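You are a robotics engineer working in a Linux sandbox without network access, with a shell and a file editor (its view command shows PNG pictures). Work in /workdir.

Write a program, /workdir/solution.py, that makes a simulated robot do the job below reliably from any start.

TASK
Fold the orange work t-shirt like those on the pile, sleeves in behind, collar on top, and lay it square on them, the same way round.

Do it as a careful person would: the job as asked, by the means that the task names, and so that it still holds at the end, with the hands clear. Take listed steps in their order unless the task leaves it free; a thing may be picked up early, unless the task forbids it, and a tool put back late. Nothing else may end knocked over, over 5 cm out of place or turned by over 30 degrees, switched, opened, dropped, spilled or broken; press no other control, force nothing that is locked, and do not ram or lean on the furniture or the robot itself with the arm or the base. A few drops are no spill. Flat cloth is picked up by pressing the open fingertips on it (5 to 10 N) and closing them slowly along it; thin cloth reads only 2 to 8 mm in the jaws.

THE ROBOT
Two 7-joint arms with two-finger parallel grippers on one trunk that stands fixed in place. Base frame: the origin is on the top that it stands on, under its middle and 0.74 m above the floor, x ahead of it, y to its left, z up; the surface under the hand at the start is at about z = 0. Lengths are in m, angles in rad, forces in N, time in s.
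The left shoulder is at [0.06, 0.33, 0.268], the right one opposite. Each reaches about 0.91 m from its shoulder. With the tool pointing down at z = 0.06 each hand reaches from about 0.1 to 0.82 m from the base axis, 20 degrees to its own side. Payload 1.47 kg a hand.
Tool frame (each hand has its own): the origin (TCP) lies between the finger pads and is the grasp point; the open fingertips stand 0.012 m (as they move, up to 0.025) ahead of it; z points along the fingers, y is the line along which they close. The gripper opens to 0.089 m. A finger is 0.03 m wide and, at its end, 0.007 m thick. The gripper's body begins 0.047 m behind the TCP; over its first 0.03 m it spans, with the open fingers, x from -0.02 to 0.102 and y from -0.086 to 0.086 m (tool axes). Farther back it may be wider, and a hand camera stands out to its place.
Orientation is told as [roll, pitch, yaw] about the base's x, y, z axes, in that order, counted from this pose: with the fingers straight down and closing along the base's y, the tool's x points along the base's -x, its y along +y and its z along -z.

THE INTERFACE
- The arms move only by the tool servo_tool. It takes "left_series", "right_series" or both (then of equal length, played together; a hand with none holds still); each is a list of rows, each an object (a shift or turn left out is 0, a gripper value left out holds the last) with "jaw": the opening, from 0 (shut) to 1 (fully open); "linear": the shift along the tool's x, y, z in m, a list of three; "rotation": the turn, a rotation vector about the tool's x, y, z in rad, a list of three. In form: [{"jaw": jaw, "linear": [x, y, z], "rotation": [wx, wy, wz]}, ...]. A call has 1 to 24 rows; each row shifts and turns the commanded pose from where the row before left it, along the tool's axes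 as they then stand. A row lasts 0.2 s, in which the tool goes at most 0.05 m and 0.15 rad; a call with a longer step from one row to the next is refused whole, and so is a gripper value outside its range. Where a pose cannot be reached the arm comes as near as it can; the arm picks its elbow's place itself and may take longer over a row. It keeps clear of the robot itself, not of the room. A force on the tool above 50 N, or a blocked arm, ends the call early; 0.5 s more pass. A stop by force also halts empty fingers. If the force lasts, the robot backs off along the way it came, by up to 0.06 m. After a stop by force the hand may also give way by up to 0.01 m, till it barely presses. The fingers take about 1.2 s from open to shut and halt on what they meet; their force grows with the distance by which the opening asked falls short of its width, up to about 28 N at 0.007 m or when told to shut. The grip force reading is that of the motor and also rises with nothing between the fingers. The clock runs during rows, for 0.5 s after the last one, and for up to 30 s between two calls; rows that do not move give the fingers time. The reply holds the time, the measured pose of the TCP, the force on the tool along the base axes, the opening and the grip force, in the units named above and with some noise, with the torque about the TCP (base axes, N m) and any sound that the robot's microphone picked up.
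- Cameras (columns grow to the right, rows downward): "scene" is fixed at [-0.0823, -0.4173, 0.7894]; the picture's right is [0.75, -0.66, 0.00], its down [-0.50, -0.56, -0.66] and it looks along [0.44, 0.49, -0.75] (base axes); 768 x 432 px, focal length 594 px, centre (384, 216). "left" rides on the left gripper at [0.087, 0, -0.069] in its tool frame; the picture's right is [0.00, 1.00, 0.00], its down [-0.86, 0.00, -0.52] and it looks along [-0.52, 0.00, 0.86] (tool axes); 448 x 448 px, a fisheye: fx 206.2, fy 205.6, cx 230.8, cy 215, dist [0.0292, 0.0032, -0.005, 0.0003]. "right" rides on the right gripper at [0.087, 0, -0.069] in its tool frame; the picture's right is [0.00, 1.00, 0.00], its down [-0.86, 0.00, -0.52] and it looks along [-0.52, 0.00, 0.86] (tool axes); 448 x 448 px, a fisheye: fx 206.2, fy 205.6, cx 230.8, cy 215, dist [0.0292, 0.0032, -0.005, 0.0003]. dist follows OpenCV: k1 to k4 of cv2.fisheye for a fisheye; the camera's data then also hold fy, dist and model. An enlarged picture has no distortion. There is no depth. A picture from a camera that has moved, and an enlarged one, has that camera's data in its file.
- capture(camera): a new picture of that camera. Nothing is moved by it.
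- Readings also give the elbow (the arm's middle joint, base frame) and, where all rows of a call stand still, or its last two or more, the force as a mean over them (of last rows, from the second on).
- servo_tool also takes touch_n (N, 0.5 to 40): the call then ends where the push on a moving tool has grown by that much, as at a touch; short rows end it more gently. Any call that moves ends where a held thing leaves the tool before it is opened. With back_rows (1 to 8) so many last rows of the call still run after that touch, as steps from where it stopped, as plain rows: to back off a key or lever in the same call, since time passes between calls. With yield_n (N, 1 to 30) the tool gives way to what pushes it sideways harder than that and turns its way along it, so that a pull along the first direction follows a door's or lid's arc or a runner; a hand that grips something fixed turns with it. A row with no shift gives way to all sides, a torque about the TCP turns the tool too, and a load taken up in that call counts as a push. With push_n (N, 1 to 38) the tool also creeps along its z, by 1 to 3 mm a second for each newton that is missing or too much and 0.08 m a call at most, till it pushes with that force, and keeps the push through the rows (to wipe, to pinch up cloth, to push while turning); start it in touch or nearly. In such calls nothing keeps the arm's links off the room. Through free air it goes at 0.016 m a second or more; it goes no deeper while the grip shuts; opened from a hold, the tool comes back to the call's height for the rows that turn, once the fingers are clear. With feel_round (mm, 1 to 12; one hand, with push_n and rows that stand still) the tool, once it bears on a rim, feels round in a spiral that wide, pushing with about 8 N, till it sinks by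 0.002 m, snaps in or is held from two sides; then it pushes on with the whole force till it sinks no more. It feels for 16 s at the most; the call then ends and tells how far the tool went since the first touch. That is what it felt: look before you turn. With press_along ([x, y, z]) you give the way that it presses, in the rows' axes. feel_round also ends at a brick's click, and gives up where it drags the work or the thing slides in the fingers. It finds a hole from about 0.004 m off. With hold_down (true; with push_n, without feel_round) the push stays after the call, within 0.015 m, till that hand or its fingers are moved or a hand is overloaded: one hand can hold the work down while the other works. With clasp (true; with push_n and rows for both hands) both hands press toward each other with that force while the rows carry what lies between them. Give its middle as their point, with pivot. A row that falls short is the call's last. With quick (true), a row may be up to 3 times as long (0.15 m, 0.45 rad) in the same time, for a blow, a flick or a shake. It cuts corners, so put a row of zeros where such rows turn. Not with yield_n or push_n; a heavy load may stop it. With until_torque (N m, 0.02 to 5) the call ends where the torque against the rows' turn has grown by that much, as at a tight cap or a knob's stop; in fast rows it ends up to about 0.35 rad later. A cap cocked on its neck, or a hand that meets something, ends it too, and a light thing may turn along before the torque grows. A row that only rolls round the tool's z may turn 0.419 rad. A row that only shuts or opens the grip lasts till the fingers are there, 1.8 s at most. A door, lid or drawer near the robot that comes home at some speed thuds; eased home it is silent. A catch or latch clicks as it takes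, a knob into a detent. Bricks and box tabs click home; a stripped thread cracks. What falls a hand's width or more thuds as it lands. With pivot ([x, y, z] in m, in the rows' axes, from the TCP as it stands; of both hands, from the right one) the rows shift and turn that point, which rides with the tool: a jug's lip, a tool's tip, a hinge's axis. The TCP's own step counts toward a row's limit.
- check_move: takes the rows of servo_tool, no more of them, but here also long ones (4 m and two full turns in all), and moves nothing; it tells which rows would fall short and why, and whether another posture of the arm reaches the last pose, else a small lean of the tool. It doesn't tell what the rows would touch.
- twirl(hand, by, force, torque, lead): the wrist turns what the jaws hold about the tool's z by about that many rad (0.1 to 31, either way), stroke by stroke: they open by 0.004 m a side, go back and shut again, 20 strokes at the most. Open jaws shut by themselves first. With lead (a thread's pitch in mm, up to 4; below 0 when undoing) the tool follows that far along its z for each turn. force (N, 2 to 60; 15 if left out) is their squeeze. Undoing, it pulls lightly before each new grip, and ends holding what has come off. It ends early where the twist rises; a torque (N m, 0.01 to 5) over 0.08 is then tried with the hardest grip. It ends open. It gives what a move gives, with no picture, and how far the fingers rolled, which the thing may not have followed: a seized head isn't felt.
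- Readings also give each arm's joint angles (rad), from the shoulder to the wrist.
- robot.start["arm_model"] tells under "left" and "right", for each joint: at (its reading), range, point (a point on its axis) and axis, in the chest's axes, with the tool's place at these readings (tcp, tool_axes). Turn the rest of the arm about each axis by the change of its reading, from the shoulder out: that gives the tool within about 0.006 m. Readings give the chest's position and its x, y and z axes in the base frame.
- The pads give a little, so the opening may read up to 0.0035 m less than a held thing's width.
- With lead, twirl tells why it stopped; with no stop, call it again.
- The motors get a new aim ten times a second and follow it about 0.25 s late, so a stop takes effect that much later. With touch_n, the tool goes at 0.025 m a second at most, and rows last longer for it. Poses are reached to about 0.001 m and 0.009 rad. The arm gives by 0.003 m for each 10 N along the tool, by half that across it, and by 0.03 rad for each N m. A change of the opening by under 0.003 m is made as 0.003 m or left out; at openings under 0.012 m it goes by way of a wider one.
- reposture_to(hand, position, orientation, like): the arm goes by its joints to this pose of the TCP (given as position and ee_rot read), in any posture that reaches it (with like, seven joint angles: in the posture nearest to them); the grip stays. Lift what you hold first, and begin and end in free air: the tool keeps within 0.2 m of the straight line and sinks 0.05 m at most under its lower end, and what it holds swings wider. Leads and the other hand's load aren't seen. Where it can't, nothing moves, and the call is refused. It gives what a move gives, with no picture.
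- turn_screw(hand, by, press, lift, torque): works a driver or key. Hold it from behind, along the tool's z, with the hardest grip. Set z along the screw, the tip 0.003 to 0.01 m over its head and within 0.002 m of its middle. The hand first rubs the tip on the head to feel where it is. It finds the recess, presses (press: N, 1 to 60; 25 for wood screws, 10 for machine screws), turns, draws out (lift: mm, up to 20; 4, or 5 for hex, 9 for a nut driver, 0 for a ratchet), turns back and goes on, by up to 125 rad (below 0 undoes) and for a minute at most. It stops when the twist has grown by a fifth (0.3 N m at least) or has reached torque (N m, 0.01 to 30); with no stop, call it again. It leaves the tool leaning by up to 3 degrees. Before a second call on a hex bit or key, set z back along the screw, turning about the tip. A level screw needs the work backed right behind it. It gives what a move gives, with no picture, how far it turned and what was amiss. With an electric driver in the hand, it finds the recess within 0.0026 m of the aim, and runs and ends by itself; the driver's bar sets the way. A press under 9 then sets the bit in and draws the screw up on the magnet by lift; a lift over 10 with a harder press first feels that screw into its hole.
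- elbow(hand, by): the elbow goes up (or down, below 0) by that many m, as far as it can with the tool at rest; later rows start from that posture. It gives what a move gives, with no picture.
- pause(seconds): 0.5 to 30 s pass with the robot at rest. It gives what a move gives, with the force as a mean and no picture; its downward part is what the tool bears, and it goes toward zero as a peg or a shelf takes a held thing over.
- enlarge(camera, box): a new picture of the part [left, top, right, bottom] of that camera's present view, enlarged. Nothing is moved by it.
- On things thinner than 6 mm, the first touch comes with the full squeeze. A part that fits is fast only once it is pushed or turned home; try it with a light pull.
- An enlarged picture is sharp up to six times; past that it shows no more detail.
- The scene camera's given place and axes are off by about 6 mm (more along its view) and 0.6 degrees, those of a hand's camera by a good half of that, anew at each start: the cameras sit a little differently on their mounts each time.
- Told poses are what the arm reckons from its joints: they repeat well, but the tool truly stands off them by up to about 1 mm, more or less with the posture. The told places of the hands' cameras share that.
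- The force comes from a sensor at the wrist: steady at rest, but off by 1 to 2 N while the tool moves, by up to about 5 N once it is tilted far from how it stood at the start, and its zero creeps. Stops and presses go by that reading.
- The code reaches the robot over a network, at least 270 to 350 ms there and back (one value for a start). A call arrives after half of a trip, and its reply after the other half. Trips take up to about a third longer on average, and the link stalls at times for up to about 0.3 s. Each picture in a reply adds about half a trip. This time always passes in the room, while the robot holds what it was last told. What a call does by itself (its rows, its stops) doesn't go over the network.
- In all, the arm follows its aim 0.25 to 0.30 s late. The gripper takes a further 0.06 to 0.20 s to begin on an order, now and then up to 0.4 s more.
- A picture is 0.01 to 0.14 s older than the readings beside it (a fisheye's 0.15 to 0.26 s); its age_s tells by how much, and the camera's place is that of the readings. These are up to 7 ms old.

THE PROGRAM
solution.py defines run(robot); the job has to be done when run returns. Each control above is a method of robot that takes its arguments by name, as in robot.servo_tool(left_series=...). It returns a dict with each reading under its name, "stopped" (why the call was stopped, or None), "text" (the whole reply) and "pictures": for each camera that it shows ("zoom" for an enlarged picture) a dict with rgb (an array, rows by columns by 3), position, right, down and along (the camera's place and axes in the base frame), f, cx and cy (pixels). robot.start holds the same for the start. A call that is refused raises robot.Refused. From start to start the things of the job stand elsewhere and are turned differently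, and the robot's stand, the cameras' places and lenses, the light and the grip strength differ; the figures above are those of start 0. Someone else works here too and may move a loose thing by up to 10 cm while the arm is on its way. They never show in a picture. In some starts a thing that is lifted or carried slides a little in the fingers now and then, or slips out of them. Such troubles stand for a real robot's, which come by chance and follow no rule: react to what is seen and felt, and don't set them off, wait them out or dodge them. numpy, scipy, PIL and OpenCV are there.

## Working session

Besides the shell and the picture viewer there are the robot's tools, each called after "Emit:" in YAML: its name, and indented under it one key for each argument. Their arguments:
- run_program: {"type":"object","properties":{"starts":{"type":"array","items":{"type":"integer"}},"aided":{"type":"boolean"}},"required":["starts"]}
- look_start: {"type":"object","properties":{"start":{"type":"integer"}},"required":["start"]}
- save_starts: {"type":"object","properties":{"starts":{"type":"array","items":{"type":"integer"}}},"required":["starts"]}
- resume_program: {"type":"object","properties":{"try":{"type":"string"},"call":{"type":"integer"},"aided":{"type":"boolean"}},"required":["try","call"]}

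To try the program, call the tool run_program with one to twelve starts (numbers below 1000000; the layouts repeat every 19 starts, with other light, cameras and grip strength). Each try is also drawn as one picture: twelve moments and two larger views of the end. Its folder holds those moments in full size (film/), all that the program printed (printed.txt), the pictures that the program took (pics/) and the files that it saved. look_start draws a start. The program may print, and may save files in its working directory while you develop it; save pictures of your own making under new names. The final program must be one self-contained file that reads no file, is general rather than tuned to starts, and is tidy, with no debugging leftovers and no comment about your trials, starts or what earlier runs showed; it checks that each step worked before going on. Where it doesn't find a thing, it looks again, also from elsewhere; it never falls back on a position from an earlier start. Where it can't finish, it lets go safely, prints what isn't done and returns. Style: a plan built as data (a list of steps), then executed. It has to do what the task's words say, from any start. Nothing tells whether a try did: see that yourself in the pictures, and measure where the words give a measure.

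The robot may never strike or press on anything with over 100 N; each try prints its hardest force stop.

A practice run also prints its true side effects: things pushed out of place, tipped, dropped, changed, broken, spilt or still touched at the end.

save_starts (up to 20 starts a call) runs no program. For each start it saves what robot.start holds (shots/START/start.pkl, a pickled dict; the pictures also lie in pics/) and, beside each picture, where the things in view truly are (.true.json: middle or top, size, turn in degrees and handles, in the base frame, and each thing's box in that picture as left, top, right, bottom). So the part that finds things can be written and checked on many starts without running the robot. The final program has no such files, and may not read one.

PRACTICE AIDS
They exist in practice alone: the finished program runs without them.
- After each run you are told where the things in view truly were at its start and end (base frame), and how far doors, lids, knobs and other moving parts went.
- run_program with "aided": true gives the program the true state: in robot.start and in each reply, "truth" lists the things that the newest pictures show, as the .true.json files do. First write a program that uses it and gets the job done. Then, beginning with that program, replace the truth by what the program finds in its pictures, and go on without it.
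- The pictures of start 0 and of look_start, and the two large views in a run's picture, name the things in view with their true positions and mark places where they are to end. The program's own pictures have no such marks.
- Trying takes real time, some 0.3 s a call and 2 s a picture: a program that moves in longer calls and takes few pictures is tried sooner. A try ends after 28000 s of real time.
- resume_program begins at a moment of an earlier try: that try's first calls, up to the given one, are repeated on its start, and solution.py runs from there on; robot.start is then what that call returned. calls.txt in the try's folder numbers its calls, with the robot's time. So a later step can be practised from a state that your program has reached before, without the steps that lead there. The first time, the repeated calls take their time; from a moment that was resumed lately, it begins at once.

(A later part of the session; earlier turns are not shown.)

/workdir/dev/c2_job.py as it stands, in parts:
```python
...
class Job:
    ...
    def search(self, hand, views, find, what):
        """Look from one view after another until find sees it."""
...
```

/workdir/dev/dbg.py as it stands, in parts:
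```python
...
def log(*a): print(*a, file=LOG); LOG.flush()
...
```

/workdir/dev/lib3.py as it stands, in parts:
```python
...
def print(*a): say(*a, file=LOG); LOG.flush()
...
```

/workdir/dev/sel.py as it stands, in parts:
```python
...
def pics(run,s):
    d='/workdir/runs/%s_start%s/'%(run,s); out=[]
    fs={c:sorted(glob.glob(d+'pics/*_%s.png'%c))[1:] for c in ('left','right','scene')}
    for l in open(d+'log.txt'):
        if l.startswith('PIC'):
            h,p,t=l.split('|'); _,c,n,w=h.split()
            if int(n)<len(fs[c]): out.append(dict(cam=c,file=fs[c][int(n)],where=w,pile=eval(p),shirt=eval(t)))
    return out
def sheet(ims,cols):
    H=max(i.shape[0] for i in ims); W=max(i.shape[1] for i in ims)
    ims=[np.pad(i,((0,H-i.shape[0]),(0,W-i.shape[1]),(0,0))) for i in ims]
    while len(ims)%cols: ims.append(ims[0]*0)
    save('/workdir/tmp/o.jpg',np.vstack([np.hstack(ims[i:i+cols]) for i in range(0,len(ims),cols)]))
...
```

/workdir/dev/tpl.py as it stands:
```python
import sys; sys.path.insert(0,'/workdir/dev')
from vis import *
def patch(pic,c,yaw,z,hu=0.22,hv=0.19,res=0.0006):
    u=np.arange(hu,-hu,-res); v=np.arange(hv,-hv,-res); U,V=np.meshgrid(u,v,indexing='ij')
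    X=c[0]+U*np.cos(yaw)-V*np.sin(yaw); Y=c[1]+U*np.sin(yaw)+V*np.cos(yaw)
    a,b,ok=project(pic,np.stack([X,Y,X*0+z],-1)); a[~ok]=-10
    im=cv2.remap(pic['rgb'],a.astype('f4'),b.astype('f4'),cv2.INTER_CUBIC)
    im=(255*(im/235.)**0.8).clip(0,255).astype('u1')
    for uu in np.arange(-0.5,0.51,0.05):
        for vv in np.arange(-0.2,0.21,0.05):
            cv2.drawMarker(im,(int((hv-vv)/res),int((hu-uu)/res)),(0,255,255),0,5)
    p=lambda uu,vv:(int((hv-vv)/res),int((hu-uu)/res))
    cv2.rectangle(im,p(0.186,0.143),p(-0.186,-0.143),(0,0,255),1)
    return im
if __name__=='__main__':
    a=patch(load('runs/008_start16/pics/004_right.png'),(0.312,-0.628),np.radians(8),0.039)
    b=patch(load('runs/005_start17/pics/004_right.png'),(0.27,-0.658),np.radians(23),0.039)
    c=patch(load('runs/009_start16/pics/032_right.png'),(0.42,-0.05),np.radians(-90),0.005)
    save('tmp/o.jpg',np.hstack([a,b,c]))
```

View /workdir/tmp/o.jpg

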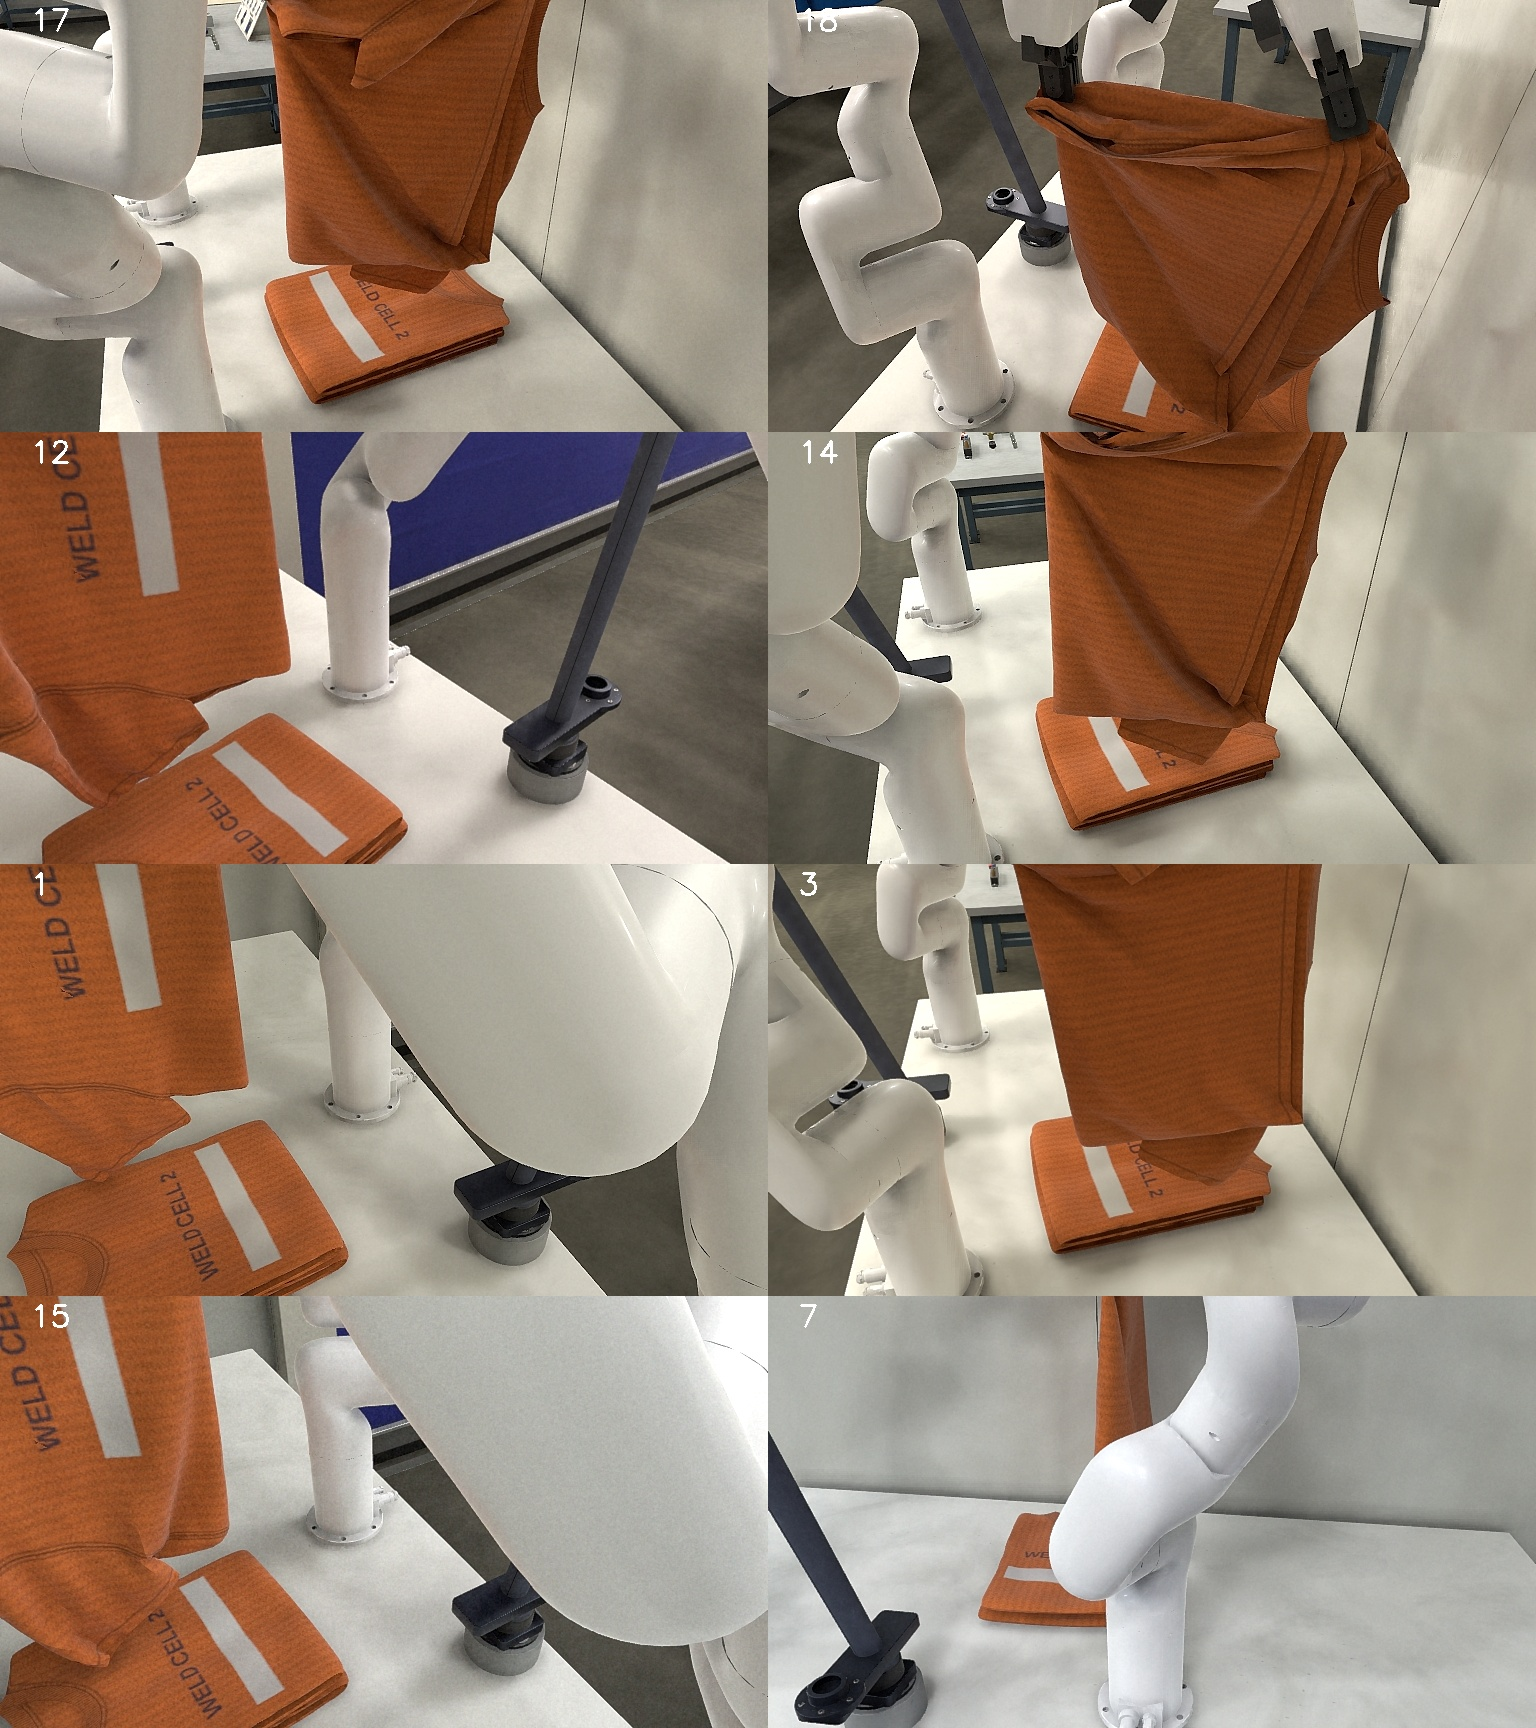

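```bash
cd /workdir && cat > dev/tab.py <<'E'
import sys,re,glob; sys.path.insert(0,'/workdir/dev')
from sel import *
def rot(p,o,a):
    d=np.array(p)[...,:2]-np.array(o)[:2]; c,s=np.cos(a),np.sin(a); return np.stack([d[...,0]*c+d[...,1]*s,-d[...,0]*s+d[...,1]*c],-1)
f=lambda a:'('+' '.join('%+.3f'%x for x in np.ravel(a))+')'
for run in sys.argv[1:]:
  for d in sorted(glob.glob('/workdir/runs/%s_start*'%run),key=lambda d:int(open(d+'/printed.txt').read().split()[1])):
    s=d.split('start')[-1]; L=open(d+'/log.txt').read().split('\n'); P=pics(run,s)
    print(s,open(d+'/printed.txt').read().strip()[:200])
    seen=[(i,l) for i,l in enumerate(L) if l.startswith('SEEN see_shirt')]
    if len(seen)<2: continue
    i,l=seen[1]; o=eval(re.search(r'\[.*?\]',l).group()); a=np.radians(float(re.search(r'(\S+) deg',l).group(1)))
    t=eval(L[i-1].split('|')[2])[0]; c=rot(t[0],o,a)
    print('   half: a=%.1f'%np.degrees(a),l.split('box')[1],'hemL',f(c[0]),'hemR',f(c[1]),'slv',f(c[3]),f(c[2]),'neck',f(rot(t[1],o,a)))
    Q=[p for p in P if re.search('see_stripe.*fold_onto',p['where']) and p['pile']]
    if Q:
        p=Q[-1]; c0,a0=max(p['pile'],key=lambda t:t[0][2]); t=p['shirt'][0]; c=rot(t[0],c0,np.radians(a0))
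        last=[l for l in L if l.startswith('SEEN see_pile')][-1]
        print('   end: ',last.split('box')[1],'hemL',f(c[0]),'hemR',f(c[1]),'z %.3f'%t[0][1][2],'slv',f(c[3]),f(c[2]),'neck',f(rot(t[1],c0,np.radians(a0))),'top',t[2])
E
python3 dev/tab.py 016; python3 dev/sel.py top:0.15,0.65,0.0,0.58,0.0014 016 4 left see_shirt 1 0 1 12 14 15 17 18 2 3 6 7 9
```

```text
9 variant 0 {'vr': 0.135, 'twist': 0.8, 'path': 0}
   half: a=0.6  [-0.101, -0.227] [0.257, 0.255] hemL (+0.170 +0.255) hemR (+0.193 -0.178) slv (+0.022 +0.176) (-0.009 -0.111) neck (+0.233 -0.009)
   end:   [-0.182, -0.16] [0.191, 0.13] hemL (+0.076 -0.058) hemR (+0.116 -0.138) z 0.040 slv (+0.069 -0.076) (-0.073 -0.086) neck (+0.171 -0.024) top 0.087
7 variant 1 {'vr': 0.135, 'twist': 0.8, 'path': 1, 'spine': 0.005}
Not done: slide the pile back (the right hand did not get there)
   half: a=-1.2  [-0.119, -0.212] [0.254, 0.266] hemL (+0.167 +0.272) hemR (+0.200 -0.187) slv (+0.027 +0.158) (+0.032 -0.175) neck (+0.234 +0.002)
   end:   [-0.183, -0.168] [0.19, 0.139] hemL (+0.117 +0.001) hemR (+0.129 -0.184) z 0.002 slv (+0.066 -0.051) (-0.018 -0.121) neck (+0.178 -0.010) top 0.086
18 variant 2 {'vr': 0.135, 'twist': 1.4, 'path': 1}
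   half: a=3.2  [-0.126, -0.205] [0.253, 0.252] hemL (+0.162 +0.251) hemR (+0.167 -0.172) slv (+0.024 +0.190) (+0.006 -0.089) neck (+0.227 +0.011)
   end:   [-0.213, -0.15] [0.192, 0.141] hemL (+0.039 -0.047) hemR (+0.097 -0.145) z 0.038 slv (+0.057 -0.047) (-0.047 -0.025) neck (+0.172 +0.004) top 0.086
3 variant 3 {'vr': 0.135, 'twist': 1.4, 'path': 0, 'spine': 0.005}
   half: a=3.8  [-0.114, -0.225] [0.252, 0.252] hemL (+0.187 +0.235) hemR (+0.174 -0.233) slv (+0.013 +0.167) (+0.002 -0.166) neck (+0.230 -0.000)
   end:   [-0.177, -0.163] [0.193, 0.147] hemL (+0.129 +0.034) hemR (+0.108 -0.094) z 0.041 slv (+0.077 -0.035) (-0.063 -0.143) neck (+0.177 -0.014) top 0.094
1 variant 4 {'vr': 0.152, 'twist': 1.1, 'path': 0, 'out': 0.192}
   half: a=-0.7  [-0.116, -0.214] [0.251, 0.266] hemL (+0.168 +0.257) hemR (+0.183 -0.212) slv (+0.029 +0.194) (+0.010 -0.140) neck (+0.227 +0.011)
   end:   [-0.188, -0.175] [0.193, 0.143] hemL (+0.110 +0.021) hemR (+0.119 -0.131) z 0.042 slv (+0.059 -0.046) (-0.061 -0.126) neck (+0.170 -0.013) top 0.086
2 variant 5 {'vr': 0.152, 'twist': 1.1, 'path': 1, 'spine': 0.005, 'out': 0.192}
   half: a=2.6  [-0.115, -0.194] [0.254, 0.254] hemL (+0.180 +0.229) hemR (+0.177 -0.058) slv (+0.019 +0.198) (+0.111 -0.119) neck (+0.229 -0.002)
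   end:   [-0.241, -0.168] [0.188, 0.137] hemL (-0.126 -0.085) hemR (-0.211 +0.059) z 0.029 slv (+0.066 -0.059) (+0.042 -0.123) neck (+0.168 -0.005) top 0.097
6 variant 6 {'cuff': 0.215, 'vr': 0.135, 'twist': 0.0, 'path': 1}
   half: a=3.6  [-0.138, -0.189] [0.253, 0.249] hemL (+0.183 +0.199) hemR (+0.130 -0.134) slv (+0.026 +0.163) (+0.076 -0.127) neck (+0.238 -0.007)
   end:   [-0.195, -0.177] [0.19, 0.136] hemL (+0.102 +0.039) hemR (+0.067 -0.138) z 0.044 slv (+0.056 -0.074) (+0.015 -0.123) neck (+0.170 +0.005) top 0.082
15 variant 7 {'cuff': 0.215, 'vr': 0.135, 'twist': 0.0, 'path': 0, 'spine': 0.005}
   half: a=-1.5  [-0.124, -0.186] [0.252, 0.252] hemL (+0.151 +0.228) hemR (+0.198 -0.145) slv (+0.033 +0.203) (-0.011 -0.131) neck (+0.227 +0.010)
   end:   [-0.186, -0.159] [0.195, 0.149] hemL (+0.060 -0.088) hemR (+0.132 -0.150) z 0.035 slv (+0.072 -0.026) (-0.069 -0.113) neck (+0.179 +0.011) top 0.082
14 variant 8 {'cuff': 0.215, 'vr': 0.135, 'twist': 0.8, 'path': 0}
   half: a=-0.0  [-0.119, -0.216] [0.255, 0.284] hemL (+0.167 +0.283) hemR (+0.202 -0.154) slv (+0.032 +0.199) (+0.003 -0.157) neck (+0.231 -0.004)
   end:   [-0.197, -0.164] [0.182, 0.137] hemL (+0.078 -0.017) hemR (+0.129 -0.147) z 0.016 slv (+0.027 -0.057) (-0.068 -0.129) neck (+0.165 -0.014) top 0.084
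0 variant 9 {'cuff': 0.215, 'vr': 0.135, 'twist': 0.8, 'path': 1, 'spine': 0.005}
   half: a=0.9  [-0.111, -0.223] [0.253, 0.249] hemL (+0.189 +0.243) hemR (+0.195 -0.142) slv (+0.019 +0.210) (+0.005 -0.124) neck (+0.235 -0.004)
   end:   [-0.183, -0.154] [0.188, 0.142] hemL (+0.103 -0.007) hemR (+0.129 -0.154) z 0.048 slv (+0.075 -0.047) (-0.048 -0.078) neck (+0.168 -0.009) top 0.088
12 variant 10 {'cuff': 0.215, 'vr': 0.152, 'twist': 0.8, 'path': 1, 'out': 0.192}
   half: a=1.6  [-0.125, -0.19] [0.255, 0.24] hemL (+0.161 +0.221) hemR (+0.170 -0.125) slv (+0.027 +0.213) (+0.075 -0.134) neck (+0.235 -0.009)
   end:   [-0.204, -0.173] [0.201, 0.141] hemL (+0.064 -0.007) hemR (+0.101 -0.119) z 0.049 slv (+0.079 -0.048) (+0.020 -0.132) neck (+0.167 -0.015) top 0.082
17 variant 11 {'cuff': 0.2, 'vr': 0.152, 'twist': 0.8, 'path': 0, 'spine': 0.005, 'out': 0.192}
   half: a=1.2  [-0.106, -0.249] [0.254, 0.25] hemL (+0.188 +0.252) hemR (+0.210 -0.194) slv (+0.032 +0.168) (+0.007 -0.138) neck (+0.230 -0.018)
   end:   [-0.219, -0.178] [0.18, 0.128] hemL (+0.076 -0.014) hemR (+0.129 -0.126) z 0.041 slv (+0.040 -0.057) (-0.073 -0.124) neck (+0.154 -0.028) top 0.088
```

View /workdir/tmp/o.jpg

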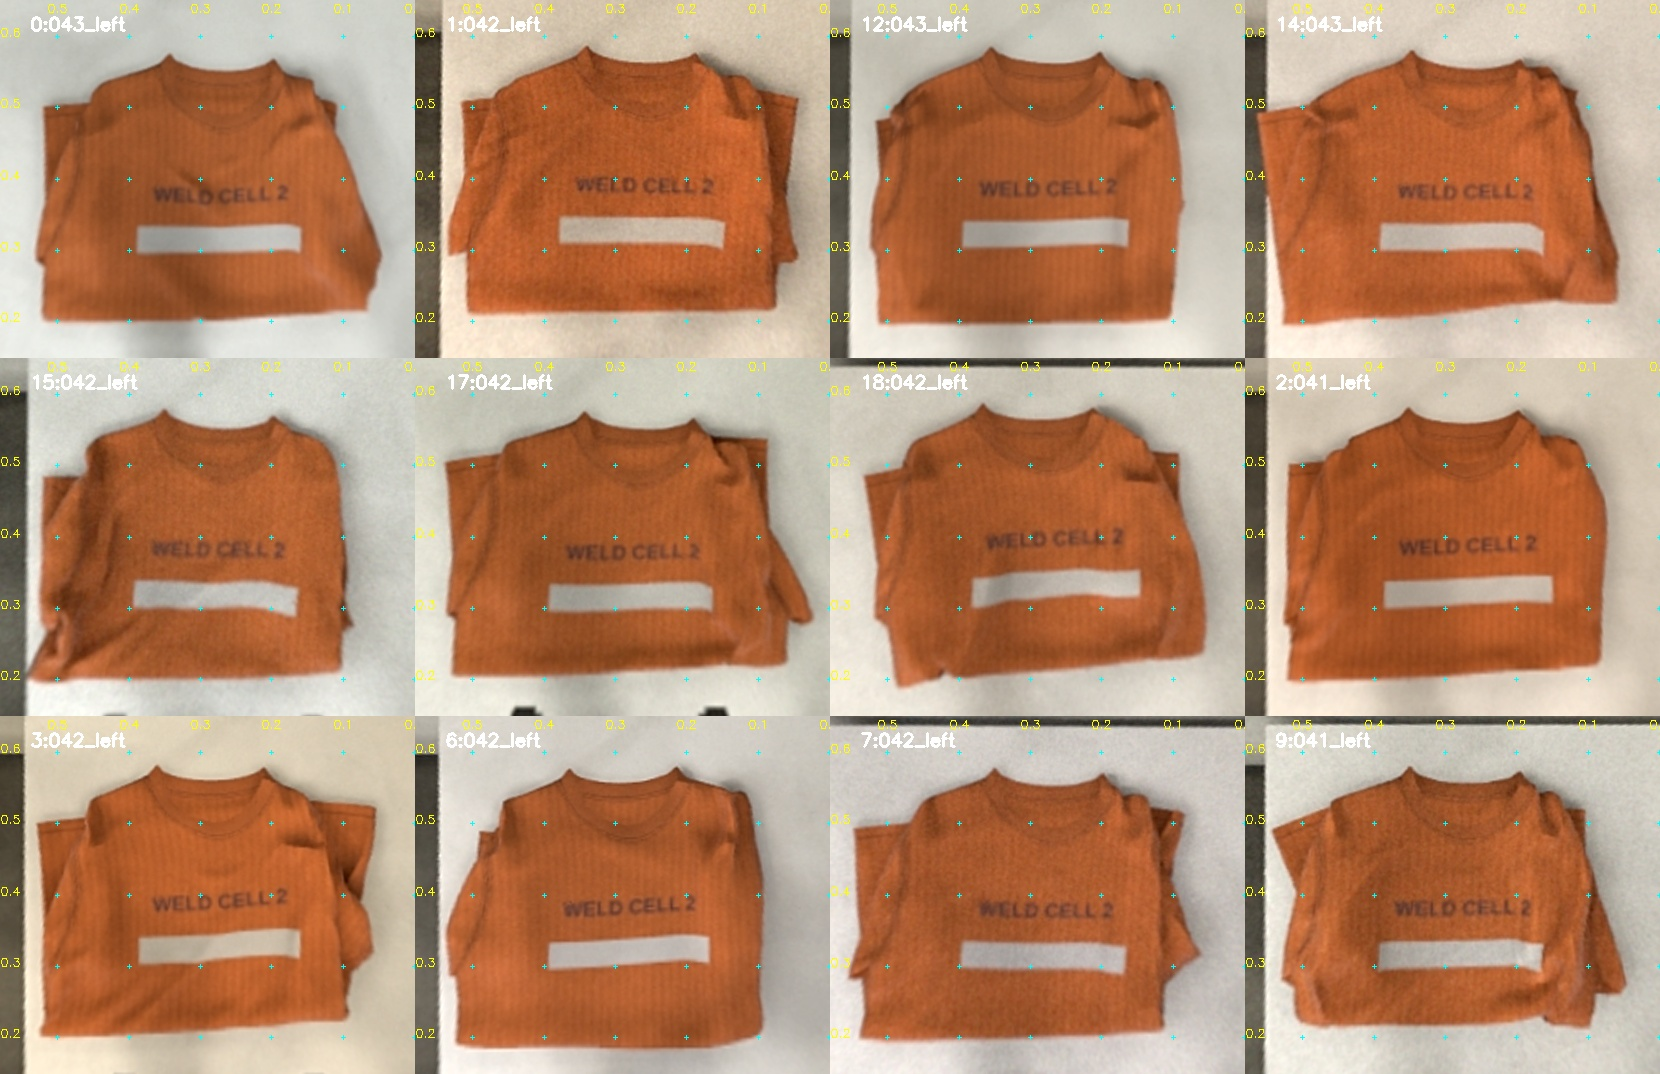

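```bash
cd /workdir && python3 dev/sel.py top:0.0,0.72,-0.32,0.52,0.002 016 4 left see_shirt 0 0 1 12 14 15 17 18 2 3 6 7 9; grep -h PINCH runs/016_start{3,1,2,14}/log.txt
```

```text
PINCH {'right': ([0.362, -0.246], 'fix 0.001', None)}
PINCH {'left': ([0.189, -0.148], 'fix -0.003', None)}
PINCH {'left': ([0.54, -0.171], 'fix 0.004', [0.196, 0.157]), 'right': ([0.23, -0.168], 'fix 0.003', [0.18, -0.152])}
PINCH {'left': ([0.504, 0.131], 'fix 0.000', [0.164, -0.154]), 'right': ([0.233, 0.124], 'fix -0.011', [-0.108, -0.143])}
PINCH {'right': ([0.396, -0.219], 'fix -0.001', None)}
PINCH {'left': ([0.187, -0.169], 'fix 0.001', None)}
PINCH {'left': ([0.548, -0.164], 'fix 0.013', [0.183, 0.159]), 'right': ([0.221, -0.176], 'fix -0.001', [0.186, -0.169])}
PINCH {'left': ([0.498, 0.104], 'fix 0.000', [0.17, -0.157]), 'right': ([0.234, 0.121], 'fix -0.010', [-0.094, -0.143])}
PINCH {'right': ([0.421, -0.179], 'fix -0.001', None)}
PINCH {'left': ([0.184, -0.169], 'fix -0.002', None)}
PINCH {'left': ([0.542, -0.174], 'fix 0.002', [0.199, 0.152]), 'right': ([0.217, -0.166], 'fix -0.001', [0.181, -0.173])}
PINCH {'left': ([0.495, 0.119], 'fix 0.000', [0.162, -0.157]), 'right': ([0.232, 0.121], 'fix -0.004', [-0.101, -0.143])}
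PINCH {'right': ([0.353, -0.174], 'fix -0.002', None)}
PINCH {'left': ([0.167, -0.16], 'fix -0.003', None)}
PINCH {'left': ([0.55, -0.161], 'fix 0.007', [0.187, 0.161]), 'right': ([0.244, -0.188], 'fix -0.004', [0.198, -0.146])}
PINCH {'left': ([0.534, 0.125], 'fix 0.000', [0.213, -0.153]), 'right': ([0.248, 0.135], 'fix -0.010', [-0.073, -0.143])}
```

View /workdir/tmp/o.jpg

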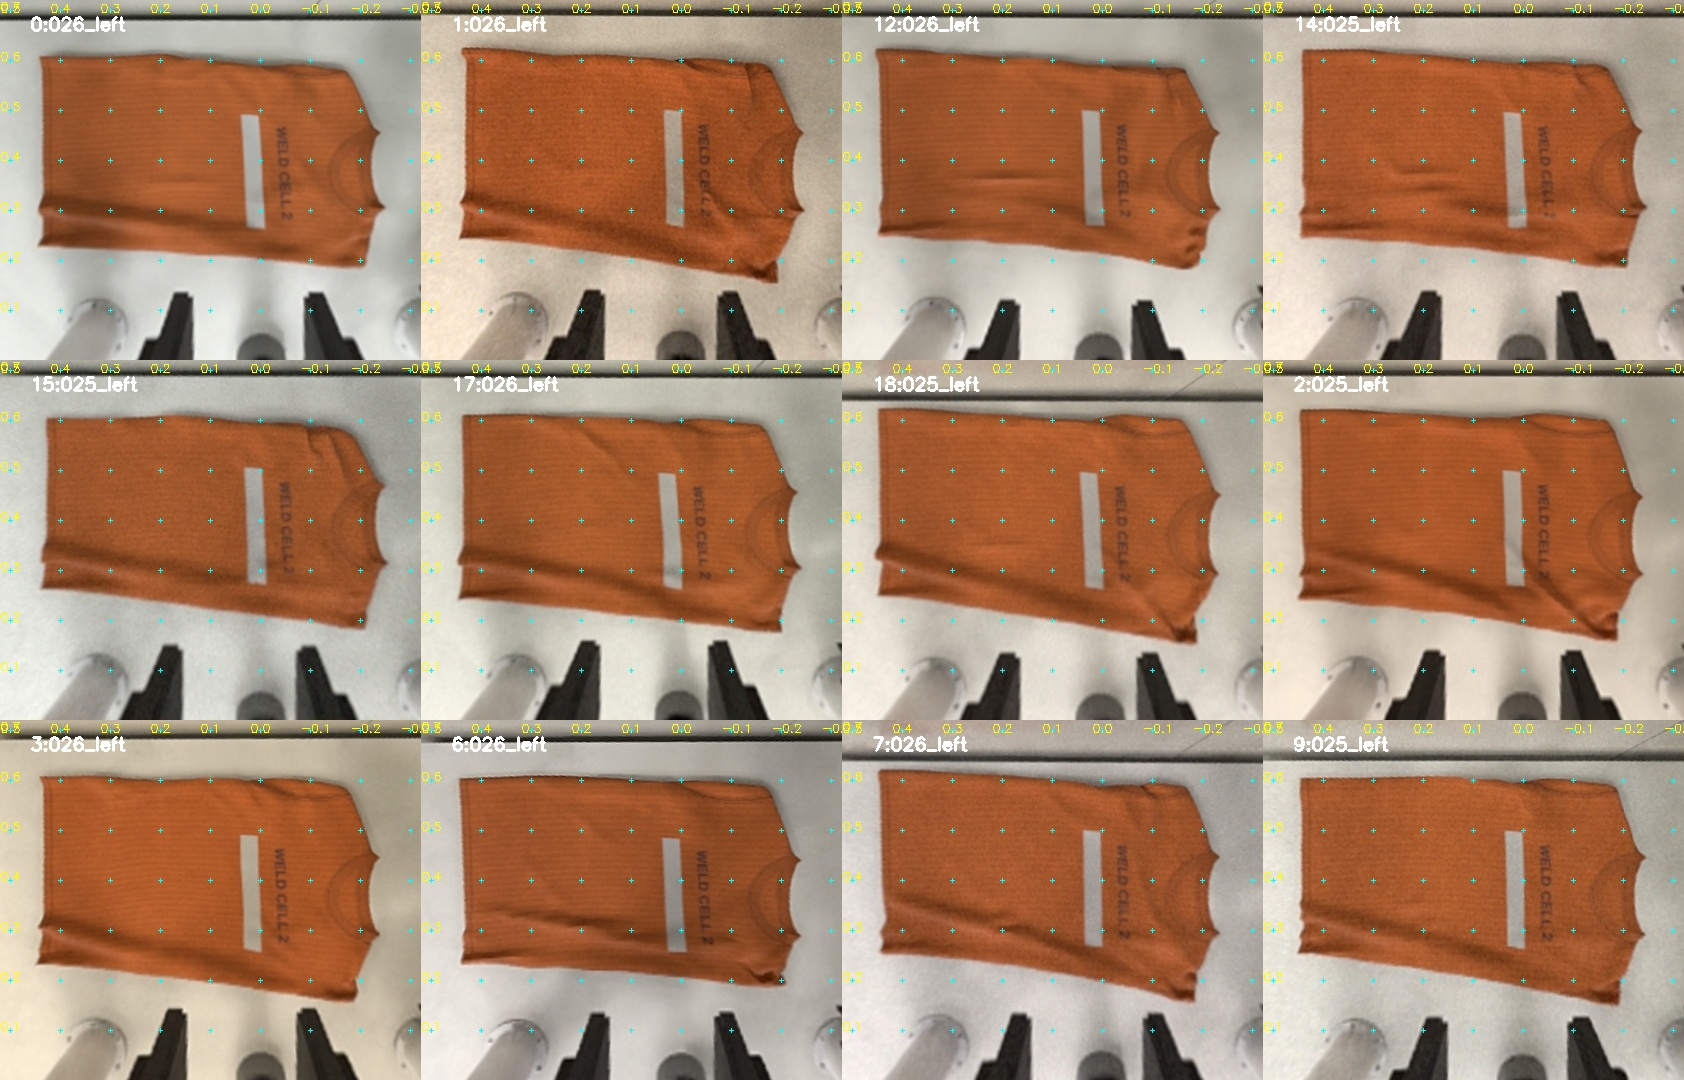

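```bash
cd /workdir && ls runs/016_start3/film; python3 - <<'E'
import sys; sys.path.insert(0,'dev')
from sel import *
ims=[]
for s in (3,1,0,14,9,6):
    f=sorted(glob.glob('runs/016_start%d/film/*'%s))
    im=cv2.imread('runs/016_start%d/film.png'%s)[...,::-1]
    print(im.shape)
    H=im.shape[0]; ims.append(cv2.resize(im[-int(H*0.42):],None,fx=0.7,fy=0.7))
sheet(ims,1)
E
```

```text
00_0s.png
01_11s.png
02_31s.png
03_44s.png
04_65s.png
05_82s.png
06_101s.png
07_115s.png
08_139s.png
09_156s.png
10_188s.png
11_199s.png
(1000, 1280, 3)
(1000, 1280, 3)
(1000, 1280, 3)
(1000, 1280, 3)
(1000, 1280, 3)
(1000, 1280, 3)
```

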